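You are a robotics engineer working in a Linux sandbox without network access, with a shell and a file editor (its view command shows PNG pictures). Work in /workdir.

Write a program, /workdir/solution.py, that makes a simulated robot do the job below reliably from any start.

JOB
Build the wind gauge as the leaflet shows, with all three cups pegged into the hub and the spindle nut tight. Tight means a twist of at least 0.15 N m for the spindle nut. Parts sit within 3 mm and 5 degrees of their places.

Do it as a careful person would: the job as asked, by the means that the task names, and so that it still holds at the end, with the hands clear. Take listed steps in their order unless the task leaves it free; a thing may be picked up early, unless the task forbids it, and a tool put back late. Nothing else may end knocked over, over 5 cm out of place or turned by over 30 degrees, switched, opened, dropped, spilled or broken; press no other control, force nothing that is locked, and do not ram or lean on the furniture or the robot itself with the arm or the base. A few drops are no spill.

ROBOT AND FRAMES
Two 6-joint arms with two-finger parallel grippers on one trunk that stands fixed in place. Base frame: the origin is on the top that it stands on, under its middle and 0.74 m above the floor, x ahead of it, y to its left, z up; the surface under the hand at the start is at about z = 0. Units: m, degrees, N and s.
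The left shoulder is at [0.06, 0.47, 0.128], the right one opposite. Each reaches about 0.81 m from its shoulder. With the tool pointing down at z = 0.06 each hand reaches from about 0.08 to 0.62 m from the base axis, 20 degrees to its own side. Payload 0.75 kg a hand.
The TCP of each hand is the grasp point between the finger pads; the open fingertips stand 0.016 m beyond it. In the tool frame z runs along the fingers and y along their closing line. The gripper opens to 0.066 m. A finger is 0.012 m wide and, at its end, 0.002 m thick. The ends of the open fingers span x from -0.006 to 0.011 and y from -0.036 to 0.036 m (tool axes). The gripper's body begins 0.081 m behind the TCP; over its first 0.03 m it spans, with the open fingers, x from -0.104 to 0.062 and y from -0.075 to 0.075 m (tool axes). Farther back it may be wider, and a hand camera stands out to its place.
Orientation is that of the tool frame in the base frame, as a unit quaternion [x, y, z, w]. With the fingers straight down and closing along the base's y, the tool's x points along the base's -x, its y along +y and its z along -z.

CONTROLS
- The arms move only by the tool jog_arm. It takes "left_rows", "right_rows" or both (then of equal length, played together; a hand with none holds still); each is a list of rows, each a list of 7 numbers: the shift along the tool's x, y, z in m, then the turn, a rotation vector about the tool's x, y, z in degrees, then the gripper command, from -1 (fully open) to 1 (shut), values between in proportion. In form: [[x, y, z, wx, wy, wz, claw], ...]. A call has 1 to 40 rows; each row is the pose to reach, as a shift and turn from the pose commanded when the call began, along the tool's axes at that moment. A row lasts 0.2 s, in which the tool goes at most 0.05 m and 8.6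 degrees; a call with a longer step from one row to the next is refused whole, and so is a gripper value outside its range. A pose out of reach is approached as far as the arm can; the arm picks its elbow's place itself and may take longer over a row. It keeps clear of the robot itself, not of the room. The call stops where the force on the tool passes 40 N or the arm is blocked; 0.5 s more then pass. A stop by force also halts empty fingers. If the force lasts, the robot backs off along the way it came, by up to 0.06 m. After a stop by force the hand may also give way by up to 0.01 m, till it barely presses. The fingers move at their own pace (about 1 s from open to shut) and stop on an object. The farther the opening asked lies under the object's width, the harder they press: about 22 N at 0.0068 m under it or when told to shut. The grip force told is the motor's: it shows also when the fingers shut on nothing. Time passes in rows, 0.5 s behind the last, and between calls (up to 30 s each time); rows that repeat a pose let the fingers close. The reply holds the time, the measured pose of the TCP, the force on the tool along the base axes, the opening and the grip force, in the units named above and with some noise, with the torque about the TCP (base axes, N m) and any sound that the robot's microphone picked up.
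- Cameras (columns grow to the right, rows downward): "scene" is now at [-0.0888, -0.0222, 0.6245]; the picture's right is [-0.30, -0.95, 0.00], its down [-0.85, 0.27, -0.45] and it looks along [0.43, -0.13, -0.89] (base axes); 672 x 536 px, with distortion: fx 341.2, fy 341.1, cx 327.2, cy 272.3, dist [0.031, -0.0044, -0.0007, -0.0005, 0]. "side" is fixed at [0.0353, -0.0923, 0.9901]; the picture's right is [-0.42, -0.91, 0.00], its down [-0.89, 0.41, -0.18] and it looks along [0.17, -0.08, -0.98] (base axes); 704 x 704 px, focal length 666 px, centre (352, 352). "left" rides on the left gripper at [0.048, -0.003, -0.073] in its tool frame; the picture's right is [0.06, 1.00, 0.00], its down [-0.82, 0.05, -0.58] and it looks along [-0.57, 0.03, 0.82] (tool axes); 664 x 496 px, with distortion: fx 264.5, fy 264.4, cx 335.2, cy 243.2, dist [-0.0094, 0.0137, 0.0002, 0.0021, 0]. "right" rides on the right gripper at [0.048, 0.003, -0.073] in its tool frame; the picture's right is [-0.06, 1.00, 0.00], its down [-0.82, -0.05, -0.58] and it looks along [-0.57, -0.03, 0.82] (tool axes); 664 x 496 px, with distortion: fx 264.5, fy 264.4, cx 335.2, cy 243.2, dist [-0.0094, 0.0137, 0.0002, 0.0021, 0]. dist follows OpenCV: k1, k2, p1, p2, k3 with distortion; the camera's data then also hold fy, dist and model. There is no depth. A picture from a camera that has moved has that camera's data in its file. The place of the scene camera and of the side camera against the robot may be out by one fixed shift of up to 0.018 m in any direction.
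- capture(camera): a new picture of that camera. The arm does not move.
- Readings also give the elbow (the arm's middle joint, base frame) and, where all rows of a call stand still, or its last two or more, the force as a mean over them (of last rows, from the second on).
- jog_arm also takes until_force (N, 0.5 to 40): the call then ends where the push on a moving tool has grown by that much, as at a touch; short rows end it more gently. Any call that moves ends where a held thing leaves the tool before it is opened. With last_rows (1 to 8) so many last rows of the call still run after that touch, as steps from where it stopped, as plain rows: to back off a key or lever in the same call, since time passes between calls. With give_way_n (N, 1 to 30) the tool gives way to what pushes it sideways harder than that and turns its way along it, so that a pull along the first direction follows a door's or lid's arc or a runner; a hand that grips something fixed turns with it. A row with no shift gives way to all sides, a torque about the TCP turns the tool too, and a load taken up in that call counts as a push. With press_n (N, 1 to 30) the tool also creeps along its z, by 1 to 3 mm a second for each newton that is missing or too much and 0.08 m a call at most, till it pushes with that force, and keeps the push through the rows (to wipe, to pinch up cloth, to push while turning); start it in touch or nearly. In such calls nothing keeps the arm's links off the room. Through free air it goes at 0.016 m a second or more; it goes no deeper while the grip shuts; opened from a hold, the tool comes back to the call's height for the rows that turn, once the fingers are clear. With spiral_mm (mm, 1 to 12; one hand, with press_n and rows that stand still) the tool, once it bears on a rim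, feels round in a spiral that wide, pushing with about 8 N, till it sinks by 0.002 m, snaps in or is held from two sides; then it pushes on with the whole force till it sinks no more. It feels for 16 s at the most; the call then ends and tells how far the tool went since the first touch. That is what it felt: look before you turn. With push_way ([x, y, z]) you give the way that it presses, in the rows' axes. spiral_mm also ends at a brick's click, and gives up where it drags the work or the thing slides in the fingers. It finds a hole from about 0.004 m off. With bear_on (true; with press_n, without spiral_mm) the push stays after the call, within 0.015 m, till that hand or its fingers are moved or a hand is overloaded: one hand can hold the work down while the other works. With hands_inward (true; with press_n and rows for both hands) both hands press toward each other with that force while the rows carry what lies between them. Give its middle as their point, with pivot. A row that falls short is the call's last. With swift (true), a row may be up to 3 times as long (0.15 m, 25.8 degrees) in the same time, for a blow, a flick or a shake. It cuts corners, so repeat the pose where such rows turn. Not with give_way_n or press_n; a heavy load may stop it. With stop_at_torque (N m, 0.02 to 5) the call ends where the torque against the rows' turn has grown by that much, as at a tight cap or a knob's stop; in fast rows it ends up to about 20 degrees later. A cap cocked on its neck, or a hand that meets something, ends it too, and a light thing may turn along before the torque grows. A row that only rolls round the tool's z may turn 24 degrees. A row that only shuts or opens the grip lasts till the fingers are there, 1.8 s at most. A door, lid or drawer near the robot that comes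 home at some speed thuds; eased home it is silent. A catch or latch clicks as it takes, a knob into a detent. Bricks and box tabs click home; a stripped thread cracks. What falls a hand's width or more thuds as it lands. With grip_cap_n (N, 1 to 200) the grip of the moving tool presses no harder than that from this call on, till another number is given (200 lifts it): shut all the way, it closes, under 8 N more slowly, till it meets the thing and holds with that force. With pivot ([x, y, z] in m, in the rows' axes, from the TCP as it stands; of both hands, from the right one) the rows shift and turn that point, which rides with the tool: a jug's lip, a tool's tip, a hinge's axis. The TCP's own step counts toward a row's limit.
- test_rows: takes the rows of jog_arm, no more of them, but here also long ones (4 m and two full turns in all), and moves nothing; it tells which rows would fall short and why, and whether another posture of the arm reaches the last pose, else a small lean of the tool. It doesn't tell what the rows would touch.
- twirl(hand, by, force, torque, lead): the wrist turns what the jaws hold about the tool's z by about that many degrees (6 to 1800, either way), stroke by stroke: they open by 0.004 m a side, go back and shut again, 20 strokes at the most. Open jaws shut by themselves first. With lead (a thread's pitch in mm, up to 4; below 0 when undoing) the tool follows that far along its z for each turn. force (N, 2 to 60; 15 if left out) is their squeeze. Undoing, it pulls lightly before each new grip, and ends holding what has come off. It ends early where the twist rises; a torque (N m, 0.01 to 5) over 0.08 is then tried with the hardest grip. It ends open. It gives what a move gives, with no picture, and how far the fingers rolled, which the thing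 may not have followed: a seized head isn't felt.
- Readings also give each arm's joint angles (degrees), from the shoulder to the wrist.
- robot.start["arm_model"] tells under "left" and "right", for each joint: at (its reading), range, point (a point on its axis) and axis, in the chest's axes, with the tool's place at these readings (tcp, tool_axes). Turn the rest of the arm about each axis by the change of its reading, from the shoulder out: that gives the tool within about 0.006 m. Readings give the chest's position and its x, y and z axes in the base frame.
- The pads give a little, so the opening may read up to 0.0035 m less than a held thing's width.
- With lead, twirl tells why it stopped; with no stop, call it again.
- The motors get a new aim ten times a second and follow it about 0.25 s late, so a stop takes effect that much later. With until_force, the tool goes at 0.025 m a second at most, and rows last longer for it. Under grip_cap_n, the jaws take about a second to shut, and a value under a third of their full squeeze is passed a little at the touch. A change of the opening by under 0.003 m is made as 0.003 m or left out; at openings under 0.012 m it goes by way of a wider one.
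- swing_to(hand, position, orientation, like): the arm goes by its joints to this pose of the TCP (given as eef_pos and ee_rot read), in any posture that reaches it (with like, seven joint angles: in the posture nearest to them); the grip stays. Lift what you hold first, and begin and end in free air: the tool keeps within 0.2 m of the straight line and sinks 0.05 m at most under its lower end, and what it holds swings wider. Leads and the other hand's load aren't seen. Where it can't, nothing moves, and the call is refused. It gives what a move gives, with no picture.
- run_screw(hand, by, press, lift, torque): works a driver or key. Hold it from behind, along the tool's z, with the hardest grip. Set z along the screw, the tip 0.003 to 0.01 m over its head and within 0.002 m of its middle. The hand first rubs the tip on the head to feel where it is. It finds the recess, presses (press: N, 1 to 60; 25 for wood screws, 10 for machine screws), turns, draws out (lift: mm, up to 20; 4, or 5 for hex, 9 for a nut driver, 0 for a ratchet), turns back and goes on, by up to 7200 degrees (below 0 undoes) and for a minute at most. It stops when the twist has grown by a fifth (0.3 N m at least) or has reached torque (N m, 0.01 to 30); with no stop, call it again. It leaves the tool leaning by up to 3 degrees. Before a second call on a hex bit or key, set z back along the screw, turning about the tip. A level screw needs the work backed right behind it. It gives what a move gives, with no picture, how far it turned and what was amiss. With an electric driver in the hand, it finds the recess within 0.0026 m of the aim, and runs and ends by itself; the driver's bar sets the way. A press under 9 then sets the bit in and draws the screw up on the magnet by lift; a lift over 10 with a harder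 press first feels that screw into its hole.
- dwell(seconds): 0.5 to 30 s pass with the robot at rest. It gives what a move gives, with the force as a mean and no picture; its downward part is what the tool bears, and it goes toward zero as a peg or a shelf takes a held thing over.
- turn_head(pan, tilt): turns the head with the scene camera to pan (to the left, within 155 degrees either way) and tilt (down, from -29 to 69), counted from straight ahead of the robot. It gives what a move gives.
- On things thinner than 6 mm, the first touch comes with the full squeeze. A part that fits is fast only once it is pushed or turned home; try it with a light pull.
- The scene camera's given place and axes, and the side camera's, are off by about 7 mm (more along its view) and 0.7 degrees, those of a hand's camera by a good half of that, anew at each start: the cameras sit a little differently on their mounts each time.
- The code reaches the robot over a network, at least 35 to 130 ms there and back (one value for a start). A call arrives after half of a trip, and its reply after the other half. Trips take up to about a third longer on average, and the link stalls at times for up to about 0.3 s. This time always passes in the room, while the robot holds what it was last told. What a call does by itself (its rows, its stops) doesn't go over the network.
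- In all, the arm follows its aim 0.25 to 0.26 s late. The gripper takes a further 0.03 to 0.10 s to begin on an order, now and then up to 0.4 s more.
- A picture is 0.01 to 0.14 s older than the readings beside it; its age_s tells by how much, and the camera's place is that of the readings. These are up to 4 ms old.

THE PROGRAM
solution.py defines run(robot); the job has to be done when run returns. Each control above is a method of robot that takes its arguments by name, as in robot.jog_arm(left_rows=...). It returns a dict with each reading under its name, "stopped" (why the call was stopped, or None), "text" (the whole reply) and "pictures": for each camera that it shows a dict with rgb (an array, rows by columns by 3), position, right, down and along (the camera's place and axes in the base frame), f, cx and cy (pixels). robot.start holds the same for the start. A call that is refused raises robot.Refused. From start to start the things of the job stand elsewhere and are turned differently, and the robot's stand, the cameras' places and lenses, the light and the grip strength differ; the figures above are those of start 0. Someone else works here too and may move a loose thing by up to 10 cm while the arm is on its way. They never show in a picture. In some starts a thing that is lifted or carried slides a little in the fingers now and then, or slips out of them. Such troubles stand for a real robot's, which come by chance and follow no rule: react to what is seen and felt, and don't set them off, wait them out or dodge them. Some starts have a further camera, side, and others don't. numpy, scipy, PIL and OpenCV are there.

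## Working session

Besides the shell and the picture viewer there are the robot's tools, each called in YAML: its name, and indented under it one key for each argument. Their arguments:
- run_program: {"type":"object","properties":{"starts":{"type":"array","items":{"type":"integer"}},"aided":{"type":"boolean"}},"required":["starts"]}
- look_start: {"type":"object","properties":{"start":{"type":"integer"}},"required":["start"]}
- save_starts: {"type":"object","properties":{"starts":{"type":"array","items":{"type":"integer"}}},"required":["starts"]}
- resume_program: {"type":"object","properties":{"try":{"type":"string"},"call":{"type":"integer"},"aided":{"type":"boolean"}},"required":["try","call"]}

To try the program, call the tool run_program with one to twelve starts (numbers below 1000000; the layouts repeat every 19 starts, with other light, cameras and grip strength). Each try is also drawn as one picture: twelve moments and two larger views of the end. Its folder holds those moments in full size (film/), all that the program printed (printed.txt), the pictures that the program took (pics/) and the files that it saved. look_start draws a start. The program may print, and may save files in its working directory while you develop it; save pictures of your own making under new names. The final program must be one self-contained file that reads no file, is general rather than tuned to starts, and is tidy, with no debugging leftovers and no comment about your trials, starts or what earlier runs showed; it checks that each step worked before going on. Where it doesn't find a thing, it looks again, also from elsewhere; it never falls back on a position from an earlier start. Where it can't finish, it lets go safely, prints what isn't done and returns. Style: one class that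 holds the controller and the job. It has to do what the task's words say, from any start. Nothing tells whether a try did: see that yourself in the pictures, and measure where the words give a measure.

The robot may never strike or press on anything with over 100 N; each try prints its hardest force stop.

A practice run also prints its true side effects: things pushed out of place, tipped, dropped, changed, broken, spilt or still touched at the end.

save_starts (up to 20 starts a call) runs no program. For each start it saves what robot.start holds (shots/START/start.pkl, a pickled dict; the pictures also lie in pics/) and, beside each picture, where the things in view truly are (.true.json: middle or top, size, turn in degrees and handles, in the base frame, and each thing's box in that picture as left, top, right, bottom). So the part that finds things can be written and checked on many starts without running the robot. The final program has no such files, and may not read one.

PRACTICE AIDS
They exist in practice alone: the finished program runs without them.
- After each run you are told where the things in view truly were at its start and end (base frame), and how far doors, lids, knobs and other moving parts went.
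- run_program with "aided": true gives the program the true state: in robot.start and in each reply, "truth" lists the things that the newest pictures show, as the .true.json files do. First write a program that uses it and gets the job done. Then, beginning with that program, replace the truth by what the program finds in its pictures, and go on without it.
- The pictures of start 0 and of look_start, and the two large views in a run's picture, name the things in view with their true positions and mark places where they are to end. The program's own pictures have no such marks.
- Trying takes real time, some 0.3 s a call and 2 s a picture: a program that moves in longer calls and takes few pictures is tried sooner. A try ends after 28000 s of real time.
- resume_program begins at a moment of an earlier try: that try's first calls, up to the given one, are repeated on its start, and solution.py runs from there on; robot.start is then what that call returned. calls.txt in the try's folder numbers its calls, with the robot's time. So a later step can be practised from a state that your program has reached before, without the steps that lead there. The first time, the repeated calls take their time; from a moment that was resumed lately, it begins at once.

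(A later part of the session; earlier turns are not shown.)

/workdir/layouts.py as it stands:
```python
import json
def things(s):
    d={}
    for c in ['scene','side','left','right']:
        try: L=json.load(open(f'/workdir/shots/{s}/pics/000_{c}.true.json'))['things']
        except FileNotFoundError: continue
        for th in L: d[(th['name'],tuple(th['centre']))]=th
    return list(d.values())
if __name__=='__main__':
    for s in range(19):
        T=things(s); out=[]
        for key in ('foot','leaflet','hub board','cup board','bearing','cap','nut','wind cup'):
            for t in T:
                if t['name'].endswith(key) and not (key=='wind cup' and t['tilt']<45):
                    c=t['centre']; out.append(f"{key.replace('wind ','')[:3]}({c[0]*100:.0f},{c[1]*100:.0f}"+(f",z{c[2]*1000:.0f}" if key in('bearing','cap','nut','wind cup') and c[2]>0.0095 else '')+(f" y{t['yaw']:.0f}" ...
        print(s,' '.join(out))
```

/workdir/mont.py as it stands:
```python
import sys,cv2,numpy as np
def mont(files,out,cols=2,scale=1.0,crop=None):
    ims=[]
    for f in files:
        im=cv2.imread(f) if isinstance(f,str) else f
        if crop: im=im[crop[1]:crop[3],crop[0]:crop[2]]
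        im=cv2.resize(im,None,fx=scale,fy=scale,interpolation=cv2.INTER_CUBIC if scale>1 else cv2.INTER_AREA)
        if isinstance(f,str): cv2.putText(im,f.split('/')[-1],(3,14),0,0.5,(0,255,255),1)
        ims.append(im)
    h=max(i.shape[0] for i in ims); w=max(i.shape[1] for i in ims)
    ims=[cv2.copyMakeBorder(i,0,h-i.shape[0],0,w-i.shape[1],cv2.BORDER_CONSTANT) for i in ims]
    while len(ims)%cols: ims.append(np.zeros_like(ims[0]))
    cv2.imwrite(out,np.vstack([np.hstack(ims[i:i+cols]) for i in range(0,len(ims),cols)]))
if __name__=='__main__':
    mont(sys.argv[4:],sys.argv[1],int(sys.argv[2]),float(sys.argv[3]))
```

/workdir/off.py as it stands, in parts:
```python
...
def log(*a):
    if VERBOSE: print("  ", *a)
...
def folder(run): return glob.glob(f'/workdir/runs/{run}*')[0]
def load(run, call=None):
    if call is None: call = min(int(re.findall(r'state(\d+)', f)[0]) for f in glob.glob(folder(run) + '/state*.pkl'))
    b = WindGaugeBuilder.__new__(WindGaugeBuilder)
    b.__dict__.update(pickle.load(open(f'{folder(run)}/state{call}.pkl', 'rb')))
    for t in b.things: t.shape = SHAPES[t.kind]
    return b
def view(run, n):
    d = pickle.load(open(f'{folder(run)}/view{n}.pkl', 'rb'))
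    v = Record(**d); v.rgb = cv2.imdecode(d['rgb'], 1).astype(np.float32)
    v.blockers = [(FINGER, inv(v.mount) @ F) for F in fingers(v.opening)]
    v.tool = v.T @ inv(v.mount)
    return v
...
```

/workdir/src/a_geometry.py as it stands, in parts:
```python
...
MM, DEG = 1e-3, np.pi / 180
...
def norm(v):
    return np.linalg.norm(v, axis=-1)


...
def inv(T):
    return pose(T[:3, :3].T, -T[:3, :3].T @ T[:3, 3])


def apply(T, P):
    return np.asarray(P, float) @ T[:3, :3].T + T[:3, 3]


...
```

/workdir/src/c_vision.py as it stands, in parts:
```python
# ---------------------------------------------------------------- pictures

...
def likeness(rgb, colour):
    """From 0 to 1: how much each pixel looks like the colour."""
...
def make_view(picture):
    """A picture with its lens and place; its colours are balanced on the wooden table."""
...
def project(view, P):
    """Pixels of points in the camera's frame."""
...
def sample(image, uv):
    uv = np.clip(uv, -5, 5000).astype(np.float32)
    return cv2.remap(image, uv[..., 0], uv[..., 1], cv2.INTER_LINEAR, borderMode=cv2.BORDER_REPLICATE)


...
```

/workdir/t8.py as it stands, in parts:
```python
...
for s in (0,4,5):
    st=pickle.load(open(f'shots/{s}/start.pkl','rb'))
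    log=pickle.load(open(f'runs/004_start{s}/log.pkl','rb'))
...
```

```bash
cd /workdir && cat src/h_* && cat build.py harness.py off.py lg.sh ed.py ex/toss.py; ls runs
```

```text
    # ------------------------------------------------------------ the job

    def undone(self):
        """The kinds of the parts still to be fitted, in the leaflet's order."""
        return [kind for i, kind in enumerate(ORDER) if ORDER[:i + 1].count(kind) > len(self.parts(kind, True))]

    def make_room(self, first):
        """Moves the parts that the finished rotor would keep a hand from, but for the one that is fitted first."""
        rotor = apply(self.foot.T, lathe(*[(r, z) for r in (60, 90, 116) for z in (96, 120, 145)], n=60) * MM)
        for thing in [t for t in self.things if not t.fitted and t is not first and norm(t.T[:2, 3] - self.foot.T[:2, 3]) < 0.24]:
            points = self.obstacles(thing)
            now, later = self.picks(thing, points), self.picks(thing, np.vstack([points, rotor]))
            log('room', thing.kind, now and now[0].cost, later and later[0].cost)
            if now and (not later or later[0].cost > now[0].cost + 6):
                self.pick(now[0])
                self.set_aside(now[0].arm)

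    def fit(self, kind):
        """Takes one step toward fitting a part of this kind."""
        self.survey()
        if not self.parts(kind, False):
            raise Setback(f'the {kind} is not to be seen')
        thing = min(self.parts(kind, False), key=lambda t: norm(t.T[:2, 3] - self.foot.T[:2, 3]) + (tilt(t.T) < 45) + self.whim() / 10)
        if kind == 'cup' and not self.parts('cup', True) and not self.setbacks:
            self.make_room(thing)
        plan = self.plan(thing, span(150, 15))
        if plan and plan.seat and plan.seat.turn:
            self.turn_rotor(plan.seat.turn)
            plan = self.plan(thing)
        if plan is None:
            if self.parts('cup', True) and self.free_sockets():
                self.turn_rotor(50)
            self.forget(thing)
            raise Setback(f'no hand can get at the {kind}')
        log('plan', kind, plan.arm.hand, plan.cost, plan.total, plan.q / DEG, plan.grasp[:3, 2])
        self.pick(plan)
        if plan.seat is None:
            self.set_aside(plan.arm)
            raise Setback(f'the {kind} had to be put down for a better hold')
        self.put_on(plan.arm)
        if not (self.confirm(kind, self.view_gauge(apply(thing.T, thing.shape.middle))) and self.things[-1].fitted):
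            raise Setback(f'the {kind} does not sit right')

    def free_hands(self):
        """Takes the hands out of the work and puts down what they hold."""
        for arm in self.arms.values():
            if not arm.parked:
                if not arm.held and arm.claw == 1 and arm.opening > 3 * MM:
                    self.set_jaws(arm, min(arm.opening + 0.016, OPEN))
                self.back_off(arm, 0.08)
                if arm.held:
                    self.set_aside(arm)

    def recover(self):
        """Finds out how things stand after a setback."""
        self.free_hands()
        if self.calibrated:
            try:
                views = self.view_gauge()
            except Setback:
                self.find_foot()
                views = self.view_gauge()
            for kind in self.undone()[:1]:
                if sum(t.kind == kind for t in self.things) < PARTS[kind].count:
                    self.confirm(kind, views)

    def build(self):
        troubled, total = False, 0
        while not self.tight and self.setbacks < 8 and total < 25:
            try:
                if troubled:
                    self.recover()
                    troubled = False
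                if not self.calibrated:
                    self.calibrate()
                    self.calibrated = True
                    self.survey()
                elif self.undone():
                    self.fit(self.undone()[0])
                else:
                    self.tighten()
                self.setbacks = 0
                log_state(self)
            except (Setback, self.robot.Refused) as why:
                print('Setback:', why)
                troubled, total, self.setbacks = True, total + 1, self.setbacks + 1
        self.finish()

    def finish(self):
        """Lets go, takes the hands clear and tells how the job stands."""
        try:
            if not self.tight:
                self.free_hands()
            for arm in self.arms.values():
                self.park(arm)
        except (Setback, self.robot.Refused) as why:
            print('The hands could not be taken clear:', why)
        if self.tight:
            print('The wind gauge is built and its nut is tight.')
        else:
            print('Not done:', ', '.join([f'fitting the {kind}' for kind in self.undone()] + ['tightening the nut']))


def run(robot):
    WindGaugeBuilder(robot).build()
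"""build.py final | dev [stop=N] [from=run:call] [ex=script.py]: concatenates src into solution.py."""
import sys, glob, base64, zlib, re
parts = [open(f).read().strip('\n') for f in sorted(glob.glob('/workdir/src/*.py'))]
text = parts[0]
for p in parts[1:]:
    text += ('\n\n' if p.startswith('    ') else '\n\n\n') + p
text += '\n'
opt = dict(a.split('=') for a in sys.argv[2:])
if sys.argv[1] == 'final':
    text = re.sub(r'^ *log(_\w+)?\(.*\n', '', text, flags=re.M)
else:
    text += f"STOP = {opt.get('stop')}\n"
    if 'from' in opt:
        run, call = opt['from'].split(':')
        d = glob.glob(f'/workdir/runs/{run}*/state{call}.pkl')[0]
        text += f"STATE = {base64.b64encode(zlib.compress(open(d, 'rb').read()))!r}\nSTATE_CALL = {call}\n"
    text += open('/workdir/harness.py').read()
    if 'ex' in opt: text += open(opt['ex']).read()
open('/workdir/solution.py', 'w').write(text)
compile(text, 'solution.py', 'exec')
print(len(text.split('\n')), 'lines')


# ---- development only
import pickle, base64, zlib, traceback, time
np.set_printoptions(precision=1, suppress=True, linewidth=200)
U = np.array([1e3] * 3 + [57.3] * 3)
NAMES = {'wind gauge foot': 'foot', 'rotor hub': 'hub', 'wind cup': 'cup', 'rain cap': 'cap', 'spindle nut': 'nut', 'ball bearing': 'bearing'}
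B = None
LOG = open('log.txt', 'w')
class Spy:
    def __init__(self, robot):
        self.r, self.start, self.Refused, self.n, self.last, self.truth = robot, robot.start, robot.Refused, 0, robot.start, robot.start.get('truth')
    def __getattr__(self, name):
        def f(**k):
            self.n += 1
            try: r = getattr(self.r, name)(**k)
            except self.Refused as e:
                self.n -= 1; log('REFUSED', name, str(e)[:300], k if name != 'jog_arm' else ''); raise
            if 'clock' in r: self.last = r
            if r.get('truth'): self.truth = r['truth']
            extra = [l for l in r['text'].split('\n') if not l.startswith(('left_', 'right_', 'clock', 'chest', 'head', 'left joints', 'right joints', 'stops so far')) and l.strip()] if name != 'capture' else []
            if extra: log('TEXT', name, ' | '.join(extra)[:300])
            if 'clock' in r:
                for h in SIDE:
                    if r[h + '_contact_force'][2] > 17 or norm(r[h + '_contact_force']) > 27: log('FORCE', name, h, r[h + '_contact_force'])
            return r
        return f
def fmt(a):
    if isinstance(a, list): return '[' + ' '.join(map(fmt, a)) + ']'
    if isinstance(a, np.floating): a = float(a)
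    if isinstance(a, float): return f'{a:.2f}'
    return str(a)
def log(*a):
    print(B.robot.n if B else 0, *map(fmt, a), file=LOG, flush=True)
def truth_of(kind, p):
    c = [th for th in (B.robot.truth or []) if NAMES.get(th['name']) == kind]
    return min(c, key=lambda th: norm(np.array(th['centre']) - p), default=None)
def centre(thing, T):
    c = thing.shape.middle.copy()
    if thing.kind == 'hub': c[:2] = 0
    return apply(T, c)
def log_fit(tag, thing, views, share, *more, T=None):
    err = ''
    if thing is not None:
        T = thing.T if T is None else T
        th = truth_of(thing.kind, centre(thing, T))
        err = f'{thing.kind} at {centre(thing, T) / MM} tilt {tilt(T):.0f}'
        if th: err += f" err {(centre(thing, T) - th['centre']) / MM} t{th['tilt']}"
    log(tag, err, 'share', float(share), *more)
    for i, v in enumerate(views): overlay(B, v, f'{tag}{i}', thing, T)
def log_truth(tag, arm, *more):
    if B.robot.truth:
        B.robot.truth = B.robot.r.capture(camera='scene').get('truth'); B.robot.n += 1
    out = []
    for kind in ([arm.held.kind] if arm.held else ['nut']) + ['foot']:
        th = truth_of(kind, B.tool(arm)[:3, 3])
        if th: out.append((kind, th['centre'], th['yaw'], th['tilt']))
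    log(tag, B.tool(arm)[:3, 3] / MM, *more, *out)
def overlay(b, view, name, thing=None, T=None):
    items = [(t, b.tool(a) @ a.hold if (a := next((a for a in b.arms.values() if a.held is t), None)) else t.T) for t in b.things if t is not thing]
    if thing is not None: items.append((thing, T))
    im = np.clip(255 * (np.maximum(view.rgb[..., ::-1], 0) / 255) ** 0.7, 0, 255).astype(np.uint8)
    im = cv2.resize(im, None, fx=2, fy=2, interpolation=cv2.INTER_CUBIC)
    items += [(Record(shape=SHAPES['board']), Tb) for Tb in b.boards]
    for t, T in items:
        l = outline(view, t.shape, inv(view.T) @ T, b.blockers(view, t))
        for p, o in zip(l.uv, l.outer):
            cv2.circle(im, tuple((((p + 0.5) * 2 - 0.5) * 16).astype(int)), 14, ((0, 255, 255) if o else (255, 255, 0)) if t is thing or thing is None else (255, 0, 255), -1, cv2.LINE_AA, 4)
    cv2.putText(im, f'{b.robot.n} {name}', (330, 60), 0, 1.0, (255, 0, 0), 2)
    cv2.imwrite(f'o{b.robot.n:04d}_{name}.jpg', im, [1, 85])
def log_state(b):
    d = {k: v for k, v in b.__dict__.items() if k != 'robot'}
    shapes = [t.shape for t in b.things]
    for t in b.things: t.shape = None
    pickle.dump(d, open(f'state{b.robot.n}.pkl', 'wb'))
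    for t, s in zip(b.things, shapes): t.shape = s
    log('snapshot', b.undone(), 'clock', b.robot.last.get('clock'), 'cpu', time.process_time())
    if STOP is not None and len(b.undone()) <= STOP: raise SystemExit
_look = WindGaugeBuilder.look
def look(self, arm):
    v = _look(self, arm)
    pickle.dump(dict(T=v.T, K=v.K, dist=v.dist, rgb=cv2.imencode('.png', np.clip(v.rgb, 0, 255).astype(np.uint8))[1], hand=arm.hand, read=v.read, offset=arm.offset, mount=arm.mount, opening=v.opening, truth=self.robot.truth), open(f'view{self.robot.n}.pkl', 'wb'))
    return v
WindGaugeBuilder.look = look
_print = print
def restore(robot):
    b = WindGaugeBuilder.__new__(WindGaugeBuilder)
    b.__dict__.update(pickle.loads(zlib.decompress(base64.b64decode(STATE))))
    b.robot = Spy(robot); b.robot.n = STATE_CALL
    for t in b.things: t.shape = SHAPES[t.kind]
    if 'clock' in robot.start: b.note(robot.start)
    return b
_init = Setback.__init__
Setback.__init__ = lambda self, *a: (log('SETBACK', *a), _init(self, *a))[1]
def run(robot):
    global B
    B = restore(robot) if 'STATE' in globals() else WindGaugeBuilder(Spy(robot))
    try: (globals().get('experiment') or WindGaugeBuilder.build)(B)
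    except SystemExit: pass
    except Exception: print(traceback.format_exc()[-900:]); log(traceback.format_exc())
"""Offline access to the whole program: off.load(run, call) gives a builder from a snapshot; off.view(run, n) a saved view."""
import glob, pickle, re, numpy as np, cv2
parts = [open(f).read().strip('\n') for f in sorted(glob.glob('/workdir/src/*.py'))]
text = parts[0]
for p in parts[1:]:
    text += ('\n\n' if p.startswith('    ') else '\n\n\n') + p
def log(*a):
    if VERBOSE: print("  ", *a)
def log_fit(tag, thing, views, share, *a, **k): log(tag, round(share, 2), *[np.round(x, 2).tolist() for x in a])
def log_truth(*a): pass
VERBOSE = True
exec(text, globals())
np.set_printoptions(precision=1, suppress=True, linewidth=200)
U = np.array([1e3] * 3 + [57.3] * 3)
NAMES = {'wind gauge foot': 'foot', 'rotor hub': 'hub', 'wind cup': 'cup', 'rain cap': 'cap', 'spindle nut': 'nut', 'ball bearing': 'bearing'}
def folder(run): return glob.glob(f'/workdir/runs/{run}*')[0]
def load(run, call=None):
    if call is None: call = min(int(re.findall(r'state(\d+)', f)[0]) for f in glob.glob(folder(run) + '/state*.pkl'))
    b = WindGaugeBuilder.__new__(WindGaugeBuilder)
    b.__dict__.update(pickle.load(open(f'{folder(run)}/state{call}.pkl', 'rb')))
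    for t in b.things: t.shape = SHAPES[t.kind]
    return b
def view(run, n):
    d = pickle.load(open(f'{folder(run)}/view{n}.pkl', 'rb'))
    v = Record(**d); v.rgb = cv2.imdecode(d['rgb'], 1).astype(np.float32)
    v.blockers = [(FINGER, inv(v.mount) @ F) for F in fingers(v.opening)]
    v.tool = v.T @ inv(v.mount)
    return v
def zoom(v, items, point, half=40, k=6, blockers=None):
    c = project(v, apply(inv(v.T), point)).astype(int) - half
    im = np.clip(255 * (np.maximum(v.rgb[..., ::-1], 0) / 255) ** 0.6, 0, 255).astype(np.uint8)
    im = cv2.warpAffine(im, np.float32([[k, 0, -(c[0] - 0.5) * k - 0.5], [0, k, -(c[1] - 0.5) * k - 0.5]]), (2 * half * k,) * 2, flags=cv2.INTER_CUBIC)
    for shape, T in items:
        l = outline(v, shape, inv(v.T) @ T, v.blockers if blockers is None else blockers)
        for p, o in zip(l.uv, l.outer):
            cv2.circle(im, tuple((((p - c + 0.5) * k - 0.5) * 16).astype(int)), 20, (0, 255, 255) if o else (255, 255, 0), -1, cv2.LINE_AA, 4)
    return im
#!/bin/bash
# lg.sh RUN START [pattern to drop]
grep -v -E " (${3:-sighting|glance|pick|at grasp|shut|resync|stroke|gauge|rotor turned|snapshot|friction}) " /workdir/runs/$1_start$2/log.txt | sed -E "s/; the commanded pose.*//; s/\('foot'.*//; s/ \| stopped in row 2.*//" | cut -c1-${W:-150}
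import glob
def sub(f,a,b,n=1):
    f=glob.glob(f'/workdir/src/{f}_*.py')[0] if len(f)==1 else f
    s=open(f).read(); assert s.count(a)>=1,(f,a); assert n!=1 or s.count(a)==1,(f,a,s.count(a)); open(f,'w').write(s.replace(a,b))
def method(f,name,new):
    """Replaces a whole method or function."""
    import re
    f=glob.glob(f'/workdir/src/{f}_*.py')[0]; s=open(f).read()
    m=re.search(r'^((?: *@\w+\n)?)( *)def '+name+r'\(.*?\n(?=\n+\2\S|\n+[^ \n]|\n*\Z)',s,flags=re.S|re.M); assert m,name
    open(f,'w').write(s[:m.start()]+new.lstrip('\n')+s[m.end():] if new.strip() else s[:m.start()]+s[m.end():].lstrip('\n'))

def toss(b, kind, place, want):
    thing = b.parts(kind, False)[0]
    picks = b.picks(thing, b.obstacles(thing))
    lean = lambda p: angle(p.grasp.T[:3, 2], -Z)
    plan = min(picks, key=lambda p: p.cost - lean(p) + 100 * (p.arm is b.left))
    b.pick(plan); arm = plan.arm
    best = (np.inf,)
    for yaw, ln, roll in grid(np.arange(0, 360, 30), np.arange(40, 125, 10), [0, 180]):
        R = down(yaw, ln) @ about(Z, roll)
        for z in (0.03, 0.05, 0.07, 0.09, 0.11, 0.13):
            T = pose(R, [*place, z])
            own = ((tilt(T @ arm.hold) - want) / 10) ** 2 + z * 100
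            if own < best[0]:
                c, q = b.effort(arm, [T], b.obstacles(), OPEN, best[0] - own)
                if q is not None and b.clearance(arm, q, b.obstacles(), OPEN)[2] > 0.005: best = own + c, q, T
    b.travel(arm, best[1]); log('toss', kind, tilt(best[2] @ arm.hold), best[2][:3, 3])
    arm.held = None; b.forget(thing); b.set_jaws(arm, OPEN); b.jog(arm, [arm.aim] * 5)
    b.park(arm)

def experiment(b):
    toss(b, 'cap', (0.42, -0.25), 150)
    toss(b, 'nut', (0.2, -0.25), 160)
    toss(b, 'hub', (0.3, -0.48), 150)
    toss(b, 'bearing', (0.45, -0.42), 90)
    list(b.scene_views())
    tr = b.robot.r.capture(camera='scene')['truth']; b.robot.n += 1
    for th in tr:
        if NAMES.get(th['name']) in ('cap', 'nut', 'hub', 'bearing'):
            log(th); vs = []
            for _ in range(2): vs.append(b.look_at(np.array(th['centre']), vs))
    log_state(b)
002_start1
003_start0
004_start0
004_start4
004_start5
005_start0
005_start4
006_start4
006_start7
007_start0
007_start5
008_start0
009_start0
010_start0
011_start0
012_start0
013_start0
014_start0
015_start0
016_start0
017_start0
018_start0
019_start0
020_start0
021_start0
022_start0
023_start0
023_start15
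023_start5
023_start8
024_start0
025_start0
```

```bash
cd /workdir && grep -n -E "TEXT|FORCE|SETBACK" runs/025_start0/log.txt | cut -c1-230 | head -40; ls runs/025_start0 | head -20; ls runs/025_start0/pics | wc -l; ls runs/025_start0/film; python3 layouts.py | head -30
```

```text
31:329 SETBACK no hand can get a view there
55:433 SETBACK the bearing is not to be seen
76:514 SETBACK no hand can get a view there
86:556 SETBACK no hand can get a view there
87:556 SETBACK no hand can get a view there
92:578 TEXT jog_arm stopped in row 11 (left hand): the arm was blocked (hand on something outside); the commanded pose is now the measured one
93:578 SETBACK the left arm was stopped on its way
99:599 SETBACK no hand can get a view there
111:650 SETBACK the bearing is not to be seen
112:652 TEXT jog_arm stopped in row 4 (left hand): the force on the tool passed its limit at 44 N (the readings are from after the stop); the commanded pose is now the measured one
113:652 SETBACK the left arm was stopped on its way
114:653 TEXT jog_arm stopped in row 3 (left hand): the force on the tool passed its limit at 46 N (the readings are from after the stop); the commanded pose is now the measured one
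115:653 SETBACK the left arm was stopped on its way
116:655 TEXT jog_arm stopped in row 3 (left hand): the force on the tool passed its limit at 40 N (the readings are from after the stop); the commanded pose is now the measured one
117:655 SETBACK the left arm was stopped on its way
118:656 TEXT jog_arm stopped in row 3 (left hand): the force on the tool passed its limit at 49 N (the readings are from after the stop); the commanded pose is now the measured one
119:656 SETBACK the left arm was stopped on its way
120:658 TEXT jog_arm stopped in row 3 (left hand): the force on the tool passed its limit at 46 N (the readings are from after the stop); the commanded pose is now the measured one
121:658 SETBACK the left arm was stopped on its way
132:701 SETBACK no hand can get a view there
133:701 SETBACK no hand can get a view there
139:721 SETBACK no hand can get a view there
153:782 TEXT jog_arm stopped in row 6 (left hand): the force on the tool passed its limit at 40 N (the readings are from after the stop); the commanded pose is now the measured one
154:782 SETBACK the left arm was stopped on its way
160:801 TEXT jog_arm stopped in row 9 (left hand): the force on the tool passed its limit at 52 N (the readings are from after the stop); the commanded pose is now the measured one
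161:801 SETBACK the left arm was stopped on its way
162:802 TEXT jog_arm stopped in row 5 (left hand): the force on the tool passed its limit at 46 N (the readings are from after the stop); the commanded pose is now the measured one
163:802 SETBACK the left arm was stopped on its way
164:803 TEXT jog_arm stopped in row 5 (left hand): the force on the tool passed its limit at 46 N (the readings are from after the stop); the commanded pose is now the measured one
165:803 SETBACK the left arm was stopped on its way
166:804 TEXT jog_arm stopped in row 4 (left hand): the force on the tool passed its limit at 45 N (the readings are from after the stop); the commanded pose is now the measured one
167:804 SETBACK the left arm was stopped on its way
168:805 TEXT jog_arm stopped in row 4 (left hand): the force on the tool passed its limit at 40 N (the readings are from after the stop); the commanded pose is now the measured one
169:805 SETBACK the left arm was stopped on its way
170:805 SETBACK the bearing is not to be seen
171:806 FORCE jog_arm left [-23.70 -10.20 -17.10]
172:807 TEXT jog_arm stopped in row 3 (left hand): the force on the tool passed its limit at 46 N (the readings are from after the stop); the commanded pose is now the measured one
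173:807 SETBACK the left arm was stopped on its way
174:808 TEXT jog_arm stopped in row 6 (left hand): the arm was blocked (hand on something outside); the commanded pose is now the measured one
175:808 SETBACK the left arm was stopped on its way
calls.txt
film
film.png
log.txt
o0214_inspect0.jpg
o0214_inspect1.jpg
o0221_inspect0.jpg
o0221_inspect1.jpg
o0233_inspect0.jpg
o0233_inspect1.jpg
o0244_inspect0.jpg
o0244_inspect1.jpg
o0259_inspect0.jpg
o0259_inspect1.jpg
o0275_inspect0.jpg
o0275_inspect1.jpg
o0296_inspect0.jpg
o0296_inspect1.jpg
o0303_inspect0.jpg
o0303_inspect1.jpg
324
00_186s.png
01_230s.png
02_288s.png
03_365s.png
04_437s.png
05_543s.png
06_636s.png
07_793s.png
08_881s.png
09_1099s.png
10_1247s.png
11_1484s.png
0 foo(34,-5) lea(60,-6 y-91) hub(32,-28 y-89) cup(32,17 y-91) bea(23,-41) cap(31,-18,z12 t12) nut(16,-11) cup(13,-3 y-35) cup(23,13,z17 y-99)
1 foo(34,-5) lea(60,-5 y-90) hub(32,-30 y-88) cup(34,19 y-90) bea(35,-15) cap(21,-30,z14) nut(20,-16) cup(12,-3 y-36) cup(46,23,z24 y33)
2 foo(34,-15) hub(33,-38 y-94) cup(34,7 y-92) bea(23,-19) cap(45,-43,z14) nut(31,-57) cup(21,-3 y17) cup(29,24 y-179)
3 foo(34,-5) lea(61,-6 y-89) hub(34,-29 y-90) cup(34,19 y-90) bea(24,-22,z15) cap(25,-43) nut(18,-16) cup(23,4 y13) cup(18,17,z15 y11)
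4 foo(34,-10) lea(61,-12 y-88) hub(34,-34 y-90) cup(34,14 y-90) bea(40,-48) cap(42,-29,z14) nut(17,-20) cup(15,-2 y-40) cup(28,25 y177)
5 foo(29,-5) lea(56,-5 y-89) hub(29,-29 y-90) cup(28,19 y-96) bea(29,-17) cap(40,2) nut(7,-11) cup(20,30,z10 y177 t107) cup(13,15,z15 y-53)
6 foo(34,-15) lea(60,-15 y-90) hub(33,-41 y-101) cup(34,9 y-90) bea(23,-10) cap(42,-38,z14) nut(24,-18) cup(29,-3 y57) cup(41,-5 y-18)
7 foo(34,-15) lea(60,-15 y-91) hub(33,-38 y-91) cup(34,9 y-90) bea(39,-37,z15) cap(27,-53) nut(19,-32,z15) cup(25,-10 y82) cup(15,12 y-79)
8 foo(34,-5) lea(60,-8 y-90) hub(34,-29 y-90) cup(34,19 y-90) bea(41,-30,z15) cap(32,-42) nut(18,-36,z11 t46) cup(22,5 y147) cup(7,12 y66)
9 foo(34,-10) lea(61,-10 y-88) hub(34,-34 y-90) cup(34,14 y-90) bea(36,-20) cap(24,-27,z14) nut(46,-14) cup(15,-18 y16) cup(42,3 y170)
10 foo(34,-5) lea(61,-7 y-91) hub(34,-29 y-90) cup(34,19 y-90) bea(42,-19) cap(35,-42) nut(23,-13) cup(52,21,z11 y69 t107) cup(15,-2 y-70)
11 hub(28,-29 y-90) cup(29,19 y-90) bea(35,-38,z13 t29) cap(16,-15) nut(25,-44) cup(24,4 y-20) cup(15,13,z15 y44)
12 foo(34,-5) lea(61,-3 y-89) hub(34,-29 y-90) cup(31,18 y-88) bea(33,-43) cap(20,-6) nut(45,-12) cup(14,14 y-62) cup(43,27,z12 y41)
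13 foo(34,-5) lea(61,-4 y-89) hub(33,-29 y-92) cup(33,18 y-94) bea(32,-16) cap(21,-4) nut(48,-32,z15) cup(18,7 y38) cup(41,9,z12 y-137)
14 foo(34,-5) lea(61,-4 y-88) hub(32,-30 y-82) cup(33,18 y-90) bea(35,-15) cap(26,-22,z12 t13) nut(30,-39,z11 t44) cup(16,15,z12 y-118) cup(37,7 y-178)
15 foo(34,-10) lea(60,-9 y-91) hub(32,-33 y-89) cup(31,13 y-86) bea(45,-6) cap(23,-32,z14) nut(18,-10) cup(38,5,z12 y-102) cup(12,6 y-64)
16 foo(34,-5) lea(61,-7 y-91) hub(34,-29 y-90) cup(31,17 y-92) bea(18,-37,z13 t29) cap(11,-27) nut(14,-11) cup(20,3 y-114) cup(39,18,z19 y119 t74)
17 foo(34,-5) lea(61,-4 y-90) hub(32,-30 y-87) cup(34,19 y-90) bea(44,-10) cap(18,-8) nut(22,-31,z15) cup(31,5 y-22) cup(15,4 y-161)
18 foo(34,-5) lea(61,-6 y-92) hub(33,-30 y-84) cup(32,17 y-89) bea(42,-35,z15) cap(43,-23,z14) nut(48,-36,z15) cup(18,21,z12 y161) cup(42,16,z17 y-163)
```

View /workdir/runs/025_start0/film.png

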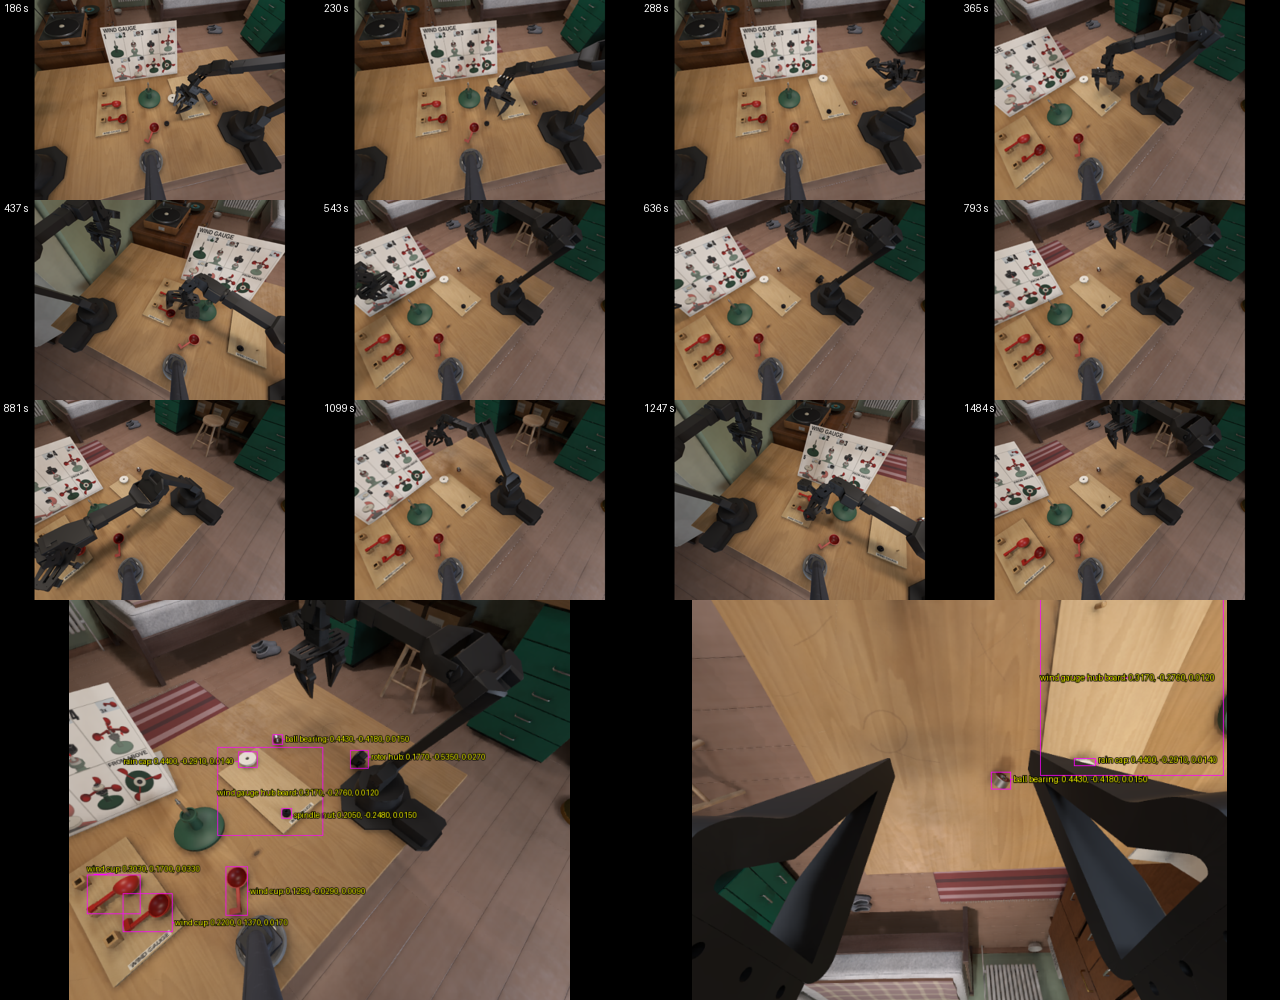

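```bash
cd /workdir && ls runs/025_start0/pics | grep scene | head -40; sed -n 570,580p runs/025_start0/calls.txt | cut -c1-250
```

```text
241_scene.json
241_scene.png
284_scene.json
284_scene.png
307_scene.json
307_scene.png
491_scene.json
491_scene.png
512_scene.json
512_scene.png
538_scene.json
538_scene.png
716_scene.json
716_scene.png
725_scene.json
725_scene.png
750_scene.json
750_scene.png
767_scene.json
767_scene.png
570 1028.3 s jog_arm
571 1029.3 s jog_arm
572 1029.3 s capture
573 1032.1 s jog_arm
574 1033.0 s jog_arm
575 1034.0 s jog_arm
576 1034.0 s capture
577 1043.5 s jog_arm
578 1046.6 s jog_arm
579 1052.1 s jog_arm
580 1052.9 s swing_to
```

```bash
cd /workdir && ls shots; ls shots/1 shots/1/pics; python3 mont.py v/rooms.jpg 5 0.5 $(for i in $(seq 0 18); do ls shots/$i/pics/*scene.png; done)
```

```text
0
1
10
11
12
13
14
15
16
17
18
2
3
4
5
6
7
8
9
shots/1:
pics
start.pkl

shots/1/pics:
000_left.json
000_left.png
000_left.true.json
000_right.json
000_right.png
000_right.true.json
000_scene.json
000_scene.png
000_scene.true.json
000_side.json
000_side.png
000_side.true.json
```

View /workdir/v/rooms.jpg

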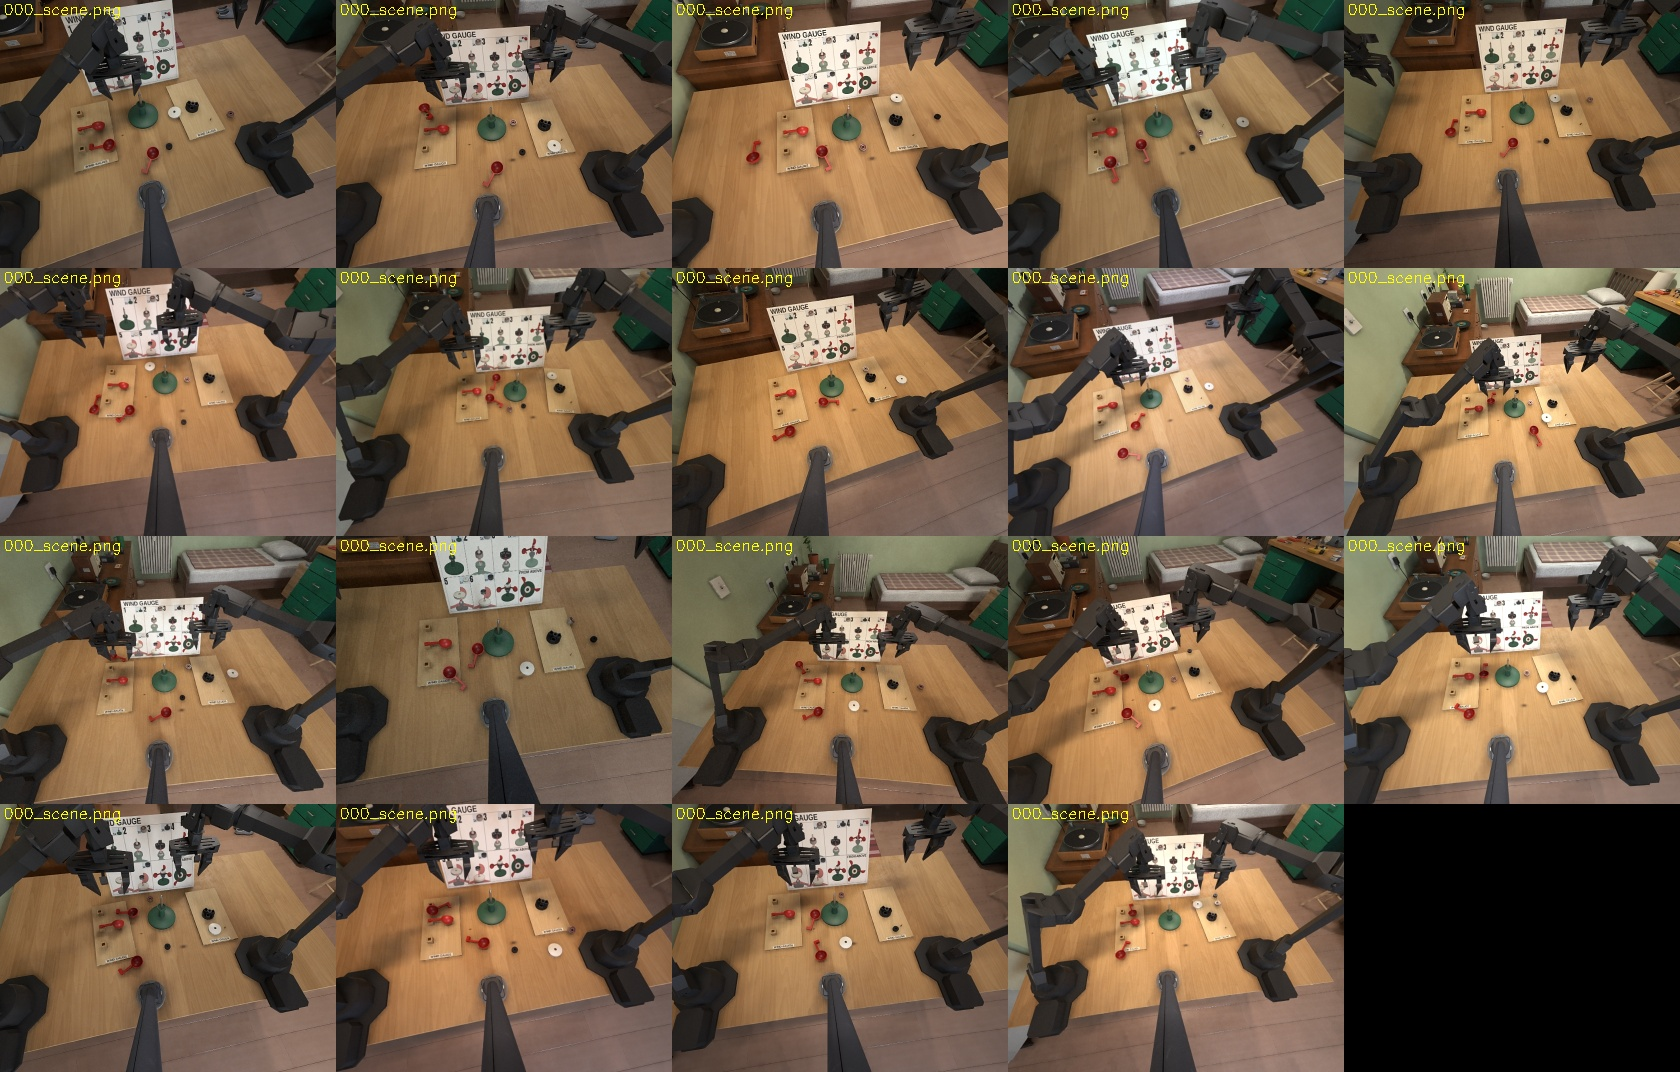

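```bash
cd /workdir && cat > t25.py <<'E'
from off import *
import json
ims=[]
G=np.dstack(np.meshgrid(np.arange(-0.3,0.9,0.004),np.arange(-1.0,0.9,0.004)))
for s in (0,2,4,5,6,9,12,18):
    st=pickle.load(open(f'shots/{s}/start.pkl','rb'))
    v=make_view(st['pictures']['scene'])
    P=apply(inv(v.T),np.dstack([G,np.zeros(G.shape[:2])]))
    uv=project(v,P); im=np.clip(sample(v.rgb,uv),0,255).astype(np.uint8)[...,::-1]
    seen=(P[...,2]>0.4*norm(P))&(uv>0).all(-1)&(uv<v.rgb.shape[1::-1]).all(-1)
    im=(im*seen[...,None]).astype(np.uint8).transpose(1,0,2)[::-1,::-1].copy()
    for y in (0.5,0.6,0.7,-0.6,-0.7,-0.8):
        c=int((0.9-y)/0.004); cv2.line(im,(c,0),(c,im.shape[0]),(255,255,0),1); cv2.putText(im,str(y),(c-10,12),0,0.33,(255,255,255))
    for x in (0,0.6,0.7):
        c=int((0.9-x)/0.004); cv2.line(im,(0,c),(im.shape[1],c),(255,255,0),1)
    cv2.putText(im,str(s),(200,290),0,0.8,(0,0,255),2)
    ims.append(im)
    print(s, [round(v,2) for v in st['left_eef_pos']], st['left_elbow'], 'side' in st['pictures'])
ims.append(0*ims[0])
cv2.imwrite('v/tables.jpg',np.vstack([np.hstack(ims[i:i+3]) for i in (0,3,6)]))
E
python3 t25.py
```

```text
0 [0.29, 0.0, 0.22] [0.168, 0.2482, 0.308] True
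2 [0.39, 0.47, 0.2] [0.0999, 0.47, 0.4311] True
4 [0.39, 0.47, 0.2] [0.1, 0.47, 0.431] True
5 [0.36, 0.22, 0.22] [0.133, 0.408, 0.4191] True
6 [0.35, 0.06, 0.22] [0.1811, 0.2989, 0.352] True
9 [0.29, -0.01, 0.22] [0.1742, 0.231, 0.2808] True
12 [0.34, 0.08, 0.22] [0.1739, 0.3122, 0.3643] True
18 [0.35, 0.04, 0.22] [0.1931, 0.274, 0.3218] True
```

View /workdir/v/tables.jpg

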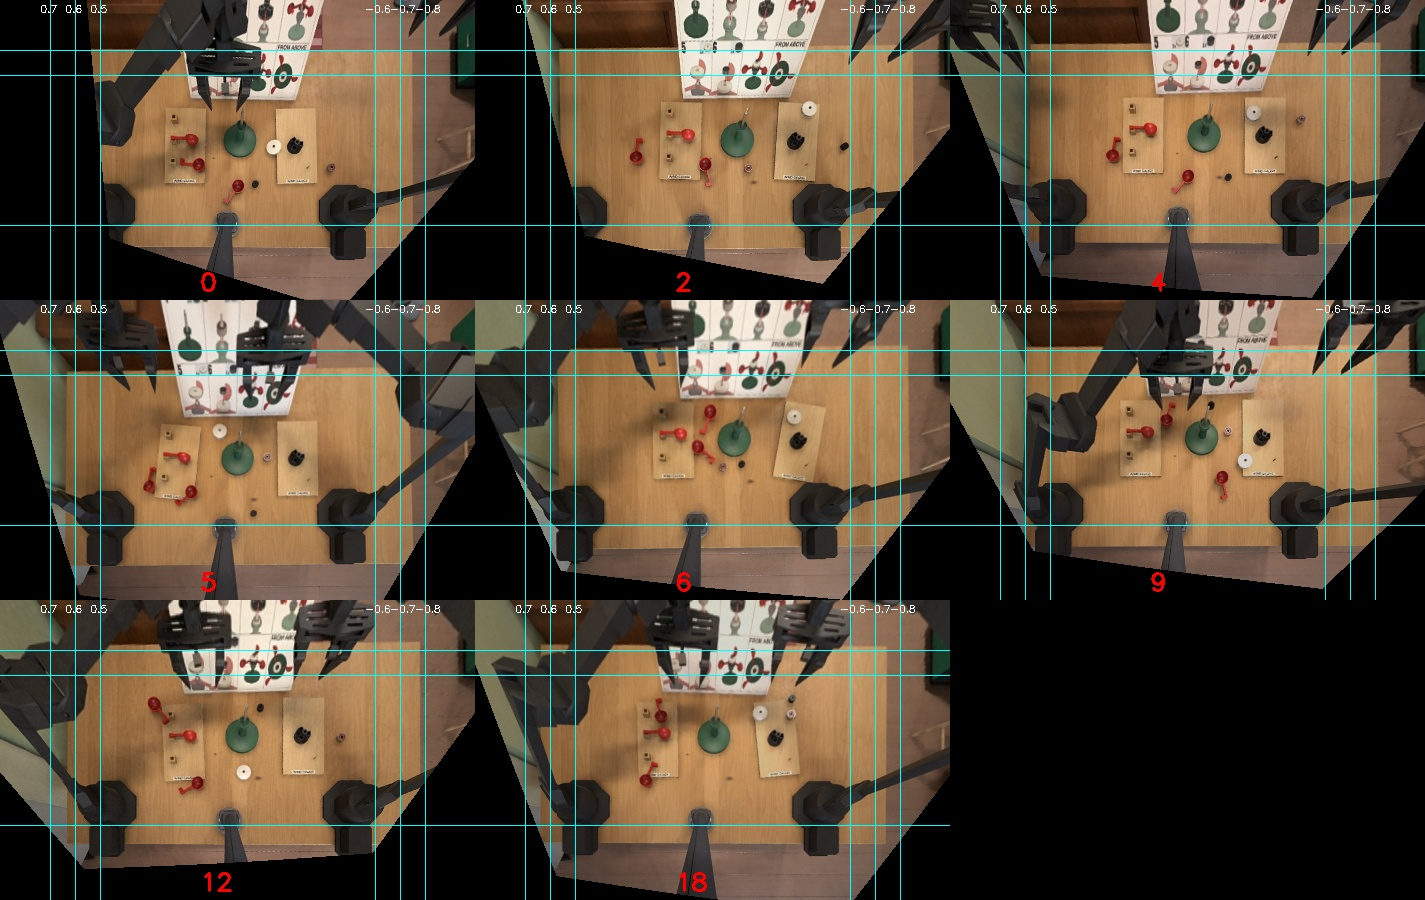

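```bash
cd /workdir && grep -E "glance|inspect" runs/025_start0/log.txt | cut -c1-120 | head -64; cat t23.py
```

```text
209 glance hub [ 185.  -547.5   12. ] 0.34
214 inspect hub at [ 172.2 -534.9   26.1] tilt 96 err [-4.8  0.1 -0.9] t96 share 0.72 [0.72 0.61 0.27 0.26 0.23 0.21 0.1
218 glance cap [ 437.5 -290.    12. ] 0.61
221 inspect cap at [ 436.  -291.3   12.2] tilt 180 err [-4.  -0.3 -1.8] t180 share 0.88 [0.62 0.62 0.88 0.83 0.16 0.15] 
224 glance bearing [ 695. -360.   12.] 0.11
227 glance bearing [ 432.5 -412.5   12. ] 0.02
230 glance nut [ 202.5 -247.5   12. ] 0.74
233 inspect nut at [ 200.2 -248.2   14. ] tilt 179 err [-4.8 -0.2 -1. ] t180 share 0.93 [0.66 0.79 0.67 0.76 0.89 0.68 0
236 glance bearing [ 170. -305.   12.] 0.00
240 glance bearing [170. 145.  12.] 0.14
244 inspect bearing at [207.3 125.7  34. ] tilt 91 err [-235.7  543.7   19. ] t90 share 0.22 [0.13 0.07 0.10 0.12 0.18 0
252 glance bearing [ 570. -270.   12.] 0.00
256 glance bearing [700. 180.  12.] 0.18
259 inspect bearing at [707.1 198.4  26.1] tilt 89 err [264.1 616.4  11.1] t90 share 0.22 [0.13 0.22 0.20 0.09 0.11 0.09
263 glance bearing [167.5 140.   12. ] 0.09
266 glance bearing [170.  197.5  12. ] 0.00
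272 glance bearing [ 695.  -382.5   12. ] 0.21
275 inspect bearing at [ 716.3 -421.5   15.5] tilt 48 err [273.3  -3.5   0.5] t90 share 0.17 [0.17 0.14 0.14 0.15 0.13 0
278 glance bearing [ 435.  -412.5   12. ] 0.04
282 glance bearing [ 172.5 -305.    12. ] 0.00
285 glance bearing [175. 200.  12.] 0.00
291 glance bearing [510.   22.5  12. ] 0.18
296 inspect bearing at [499.7  25.1  25.5] tilt 46 err [ 56.7 443.1  10.5] t90 share 0.24 [0.14 0.24 0.15 0.13 0.21 0.17
299 glance bearing [505. -40.  12.] 0.16
303 inspect bearing at [510.4 -49.5  29.7] tilt 89 err [ 67.4 368.5  14.7] t90 share 0.30 [0.23 0.17 0.14 0.15 0.27 0.30
306 glance bearing [ 507.5 -115.    12. ] 0.05
311 glance bearing [315.  25.  12.] 0.00
320 glance bearing [697.5 180.   12. ] 0.18
324 inspect bearing at [713.  198.5  13.5] tilt 89 err [270.  616.5  -1.5] t90 share 0.15 [0.07 0.08 0.08 0.08 0.15 0.14
329 glance bearing [662.5 137.5  12. ] 0.13
332 glance bearing [340.  237.5  12. ] 0.14
336 inspect bearing at [328.4 203.6  24.8] tilt 0 err [-114.6  621.6    9.8] t90 share 0.20 [0.14 0.03 0.06 0.14 0.13 0.
342 glance bearing [702.5 285.   12. ] 0.09
345 glance bearing [637.5 647.5  12. ] 0.09
348 glance bearing [557.5 647.5  12. ] 0.02
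354 glance bearing [535. 140.  12.] 0.22
358 inspect bearing at [520.5 105.3  14.9] tilt 44 err [ 77.5 523.3  -0.1] t90 share 0.24 [0.24 0.21 0.19 0.16 0.13 0.15
363 glance bearing [510.   27.5  12. ] 0.20
367 inspect bearing at [510.9  55.   12.2] tilt 26 err [ 67.9 473.   -2.8] t90 share 0.22 [0.21 0.20 0.22 0.22 0.21 0.21
371 glance bearing [437.5 -67.5  12. ] 0.00
374 glance bearing [507.5 135.   12. ] 0.18
378 inspect bearing at [523.3 124.   11.9] tilt 29 err [ 80.3 542.   -3.1] t90 share 0.26 [0.25 0.25 0.17 0.26 0.16 0.14
385 glance bearing [ 685. -315.   12.] 0.15
390 inspect bearing at [ 722.5 -338.4   31.4] tilt 25 err [279.5  79.6  16.4] t90 share 0.26 [0.26 0.16 0.18 0.12 0.10 0
393 glance bearing [ 682.5 -425.    12. ] 0.17
397 inspect bearing at [ 712.3 -384.8   13.6] tilt 90 err [269.3  33.2  -1.4] t90 share 0.25 [0.14 0.13 0.17 0.17 0.13 0
401 glance bearing [ 610.  -152.5   12. ] 0.00
404 glance bearing [ 500. -265.   12.] 0.00
410 glance bearing [  72.5 -750.    12. ] 0.00
415 glance bearing [ 175. -250.   12.] 0.01
423 glance bearing [  20. -670.   12.] 0.00
426 glance bearing [   5.  -632.5   12. ] 0.00
433 glance bearing [240.  647.5  12. ] 0.00
446 glance bearing [ 695. -360.   12.] 0.17
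449 inspect bearing at [ 713.3 -396.2   28.1] tilt 88 err [270.3  21.8  13.1] t90 share 0.24 [0.12 0.13 0.14 0.11 0.24 0
452 glance bearing [ 432.5 -412.5   12. ] 0.03
456 glance bearing [ 170. -305.   12.] 0.00
459 glance bearing [170. 145.  12.] 0.16
462 inspect bearing at [211.5 109.8  21.2] tilt 0 err [-231.5  527.8    6.2] t90 share 0.43 [0.24 0.22 0.06 0.07 0.24 0.
469 glance bearing [ 695. -335.   12.] 0.13
472 inspect bearing at [ 712.8 -380.    29.4] tilt 87 err [269.8  38.   14.4] t90 share 0.30 [0.19 0.16 0.13 0.12 0.10 0
477 glance bearing [ 692.5 -240.    12. ] 0.23
480 inspect bearing at [ 689.9 -271.1   21.2] tilt 22 err [246.9 146.9   6.2] t90 share 0.21 [0.20 0.19 0.16 0.16 0.21 0
484 glance bearing [ 167.5 -310.    12. ] 0.00
from off import *
from mont import mont
import time
ims=[]
def test(run,last,kind,b=None):
    b=load(run)
    have=sorted(int(re.findall(r'view(\d+)',f)[0]) for f in glob.glob(folder(run)+'/view*.pkl'))
    vs=[view(run,n) for n in have if n<=last][-2:]
    aim=apply(vs[-1].tool,[-.01,0,.11])
    th=min([t for t in vs[-1].truth if NAMES.get(t['name'])==kind],key=lambda t:norm(t['centre']-aim))
    it=iter(vs); b.look_at=lambda *a,**k: next(it); b.things=[t for t in b.things if t.kind!=kind and not(t.fitted and t.kind!='foot')]
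    t0=time.time(); ok=b.inspect(kind,np.r_[th['centre'][:2],.012],None); t=b.things[-1]
    print(run,last,kind,ok,(apply(t.T,t.shape.middle)-th['centre'])/MM, round(tilt(t.T)), th['tilt'],round(time.time()-t0,1))
    ims.extend(zoom(v,[(t.shape,t.T)]*ok,aim,60,2) for v in vs)
if __name__=='__main__':
    for a in (('024',184,'bearing'),('024',190,'hub'),('024',196,'cap'),('024',202,'nut'),('023_start5',77,'cap'),('023_start0',86,'cap'),('023_start8',94,'nut'),('023_start0',100,'nut'),('023_start0',70,'cup')): test(*a)
    mont(ims,'v/a.jpg',6,1)
```

```bash
cd /workdir && cat > t26.py <<'E'
from off import *
ims=[]
for run,n,p in (('025',227,(443,-418,15)),('025',278,(443,-418,15)),('025',452,(443,-418,15)),('024',184,None),('023_start5',None,None),('023_start8',None,None),('023_start15',None,None)):
    if n is None:
        n=int([l for l in open(folder(run)+'/log.txt') if 'glance bearing' in l][0].split()[0])
    v=view(run,n)
    if p is None: p=np.array([t for t in v.truth if t['name']=='ball bearing'][0]['centre'])/MM
    c=project(v,apply(inv(v.T),np.array(p)*MM)).astype(int)
    crop=v.rgb[c[1]-50:c[1]+50,c[0]-50:c[0]+50]
    col=[np.clip(crop,0,255)[...,::-1]]+[np.repeat(255*likeness(crop,k)[...,None],3,2) for k in ('wood','white','red','black')]
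    ims.append(cv2.resize(np.vstack(col).astype(np.uint8),None,fx=2,fy=2,interpolation=cv2.INTER_CUBIC))
cv2.imwrite('v/a.jpg',np.hstack(ims))
E
python3 t26.py
```

```text
Traceback (most recent call last):
  File "/workdir/t26.py", line 11, in <module>
    ims.append(cv2.resize(np.vstack(col).astype(np.uint8),None,fx=2,fy=2,interpolation=cv2.INTER_CUBIC))
               ~~~~~~~~~~^^^^^^^^^^^^^^^^^^^^^^^^^^^^^^^^^^^^^^^^^^^^^^^^^^^^^^^^^^^^^^^^^^^^^^^^^^^^^^
cv2.error: OpenCV(4.12.0) /io/opencv/modules/imgproc/src/resize.cpp:4208: error: (-215:Assertion failed) !ssize.empty() in function 'resize'
```

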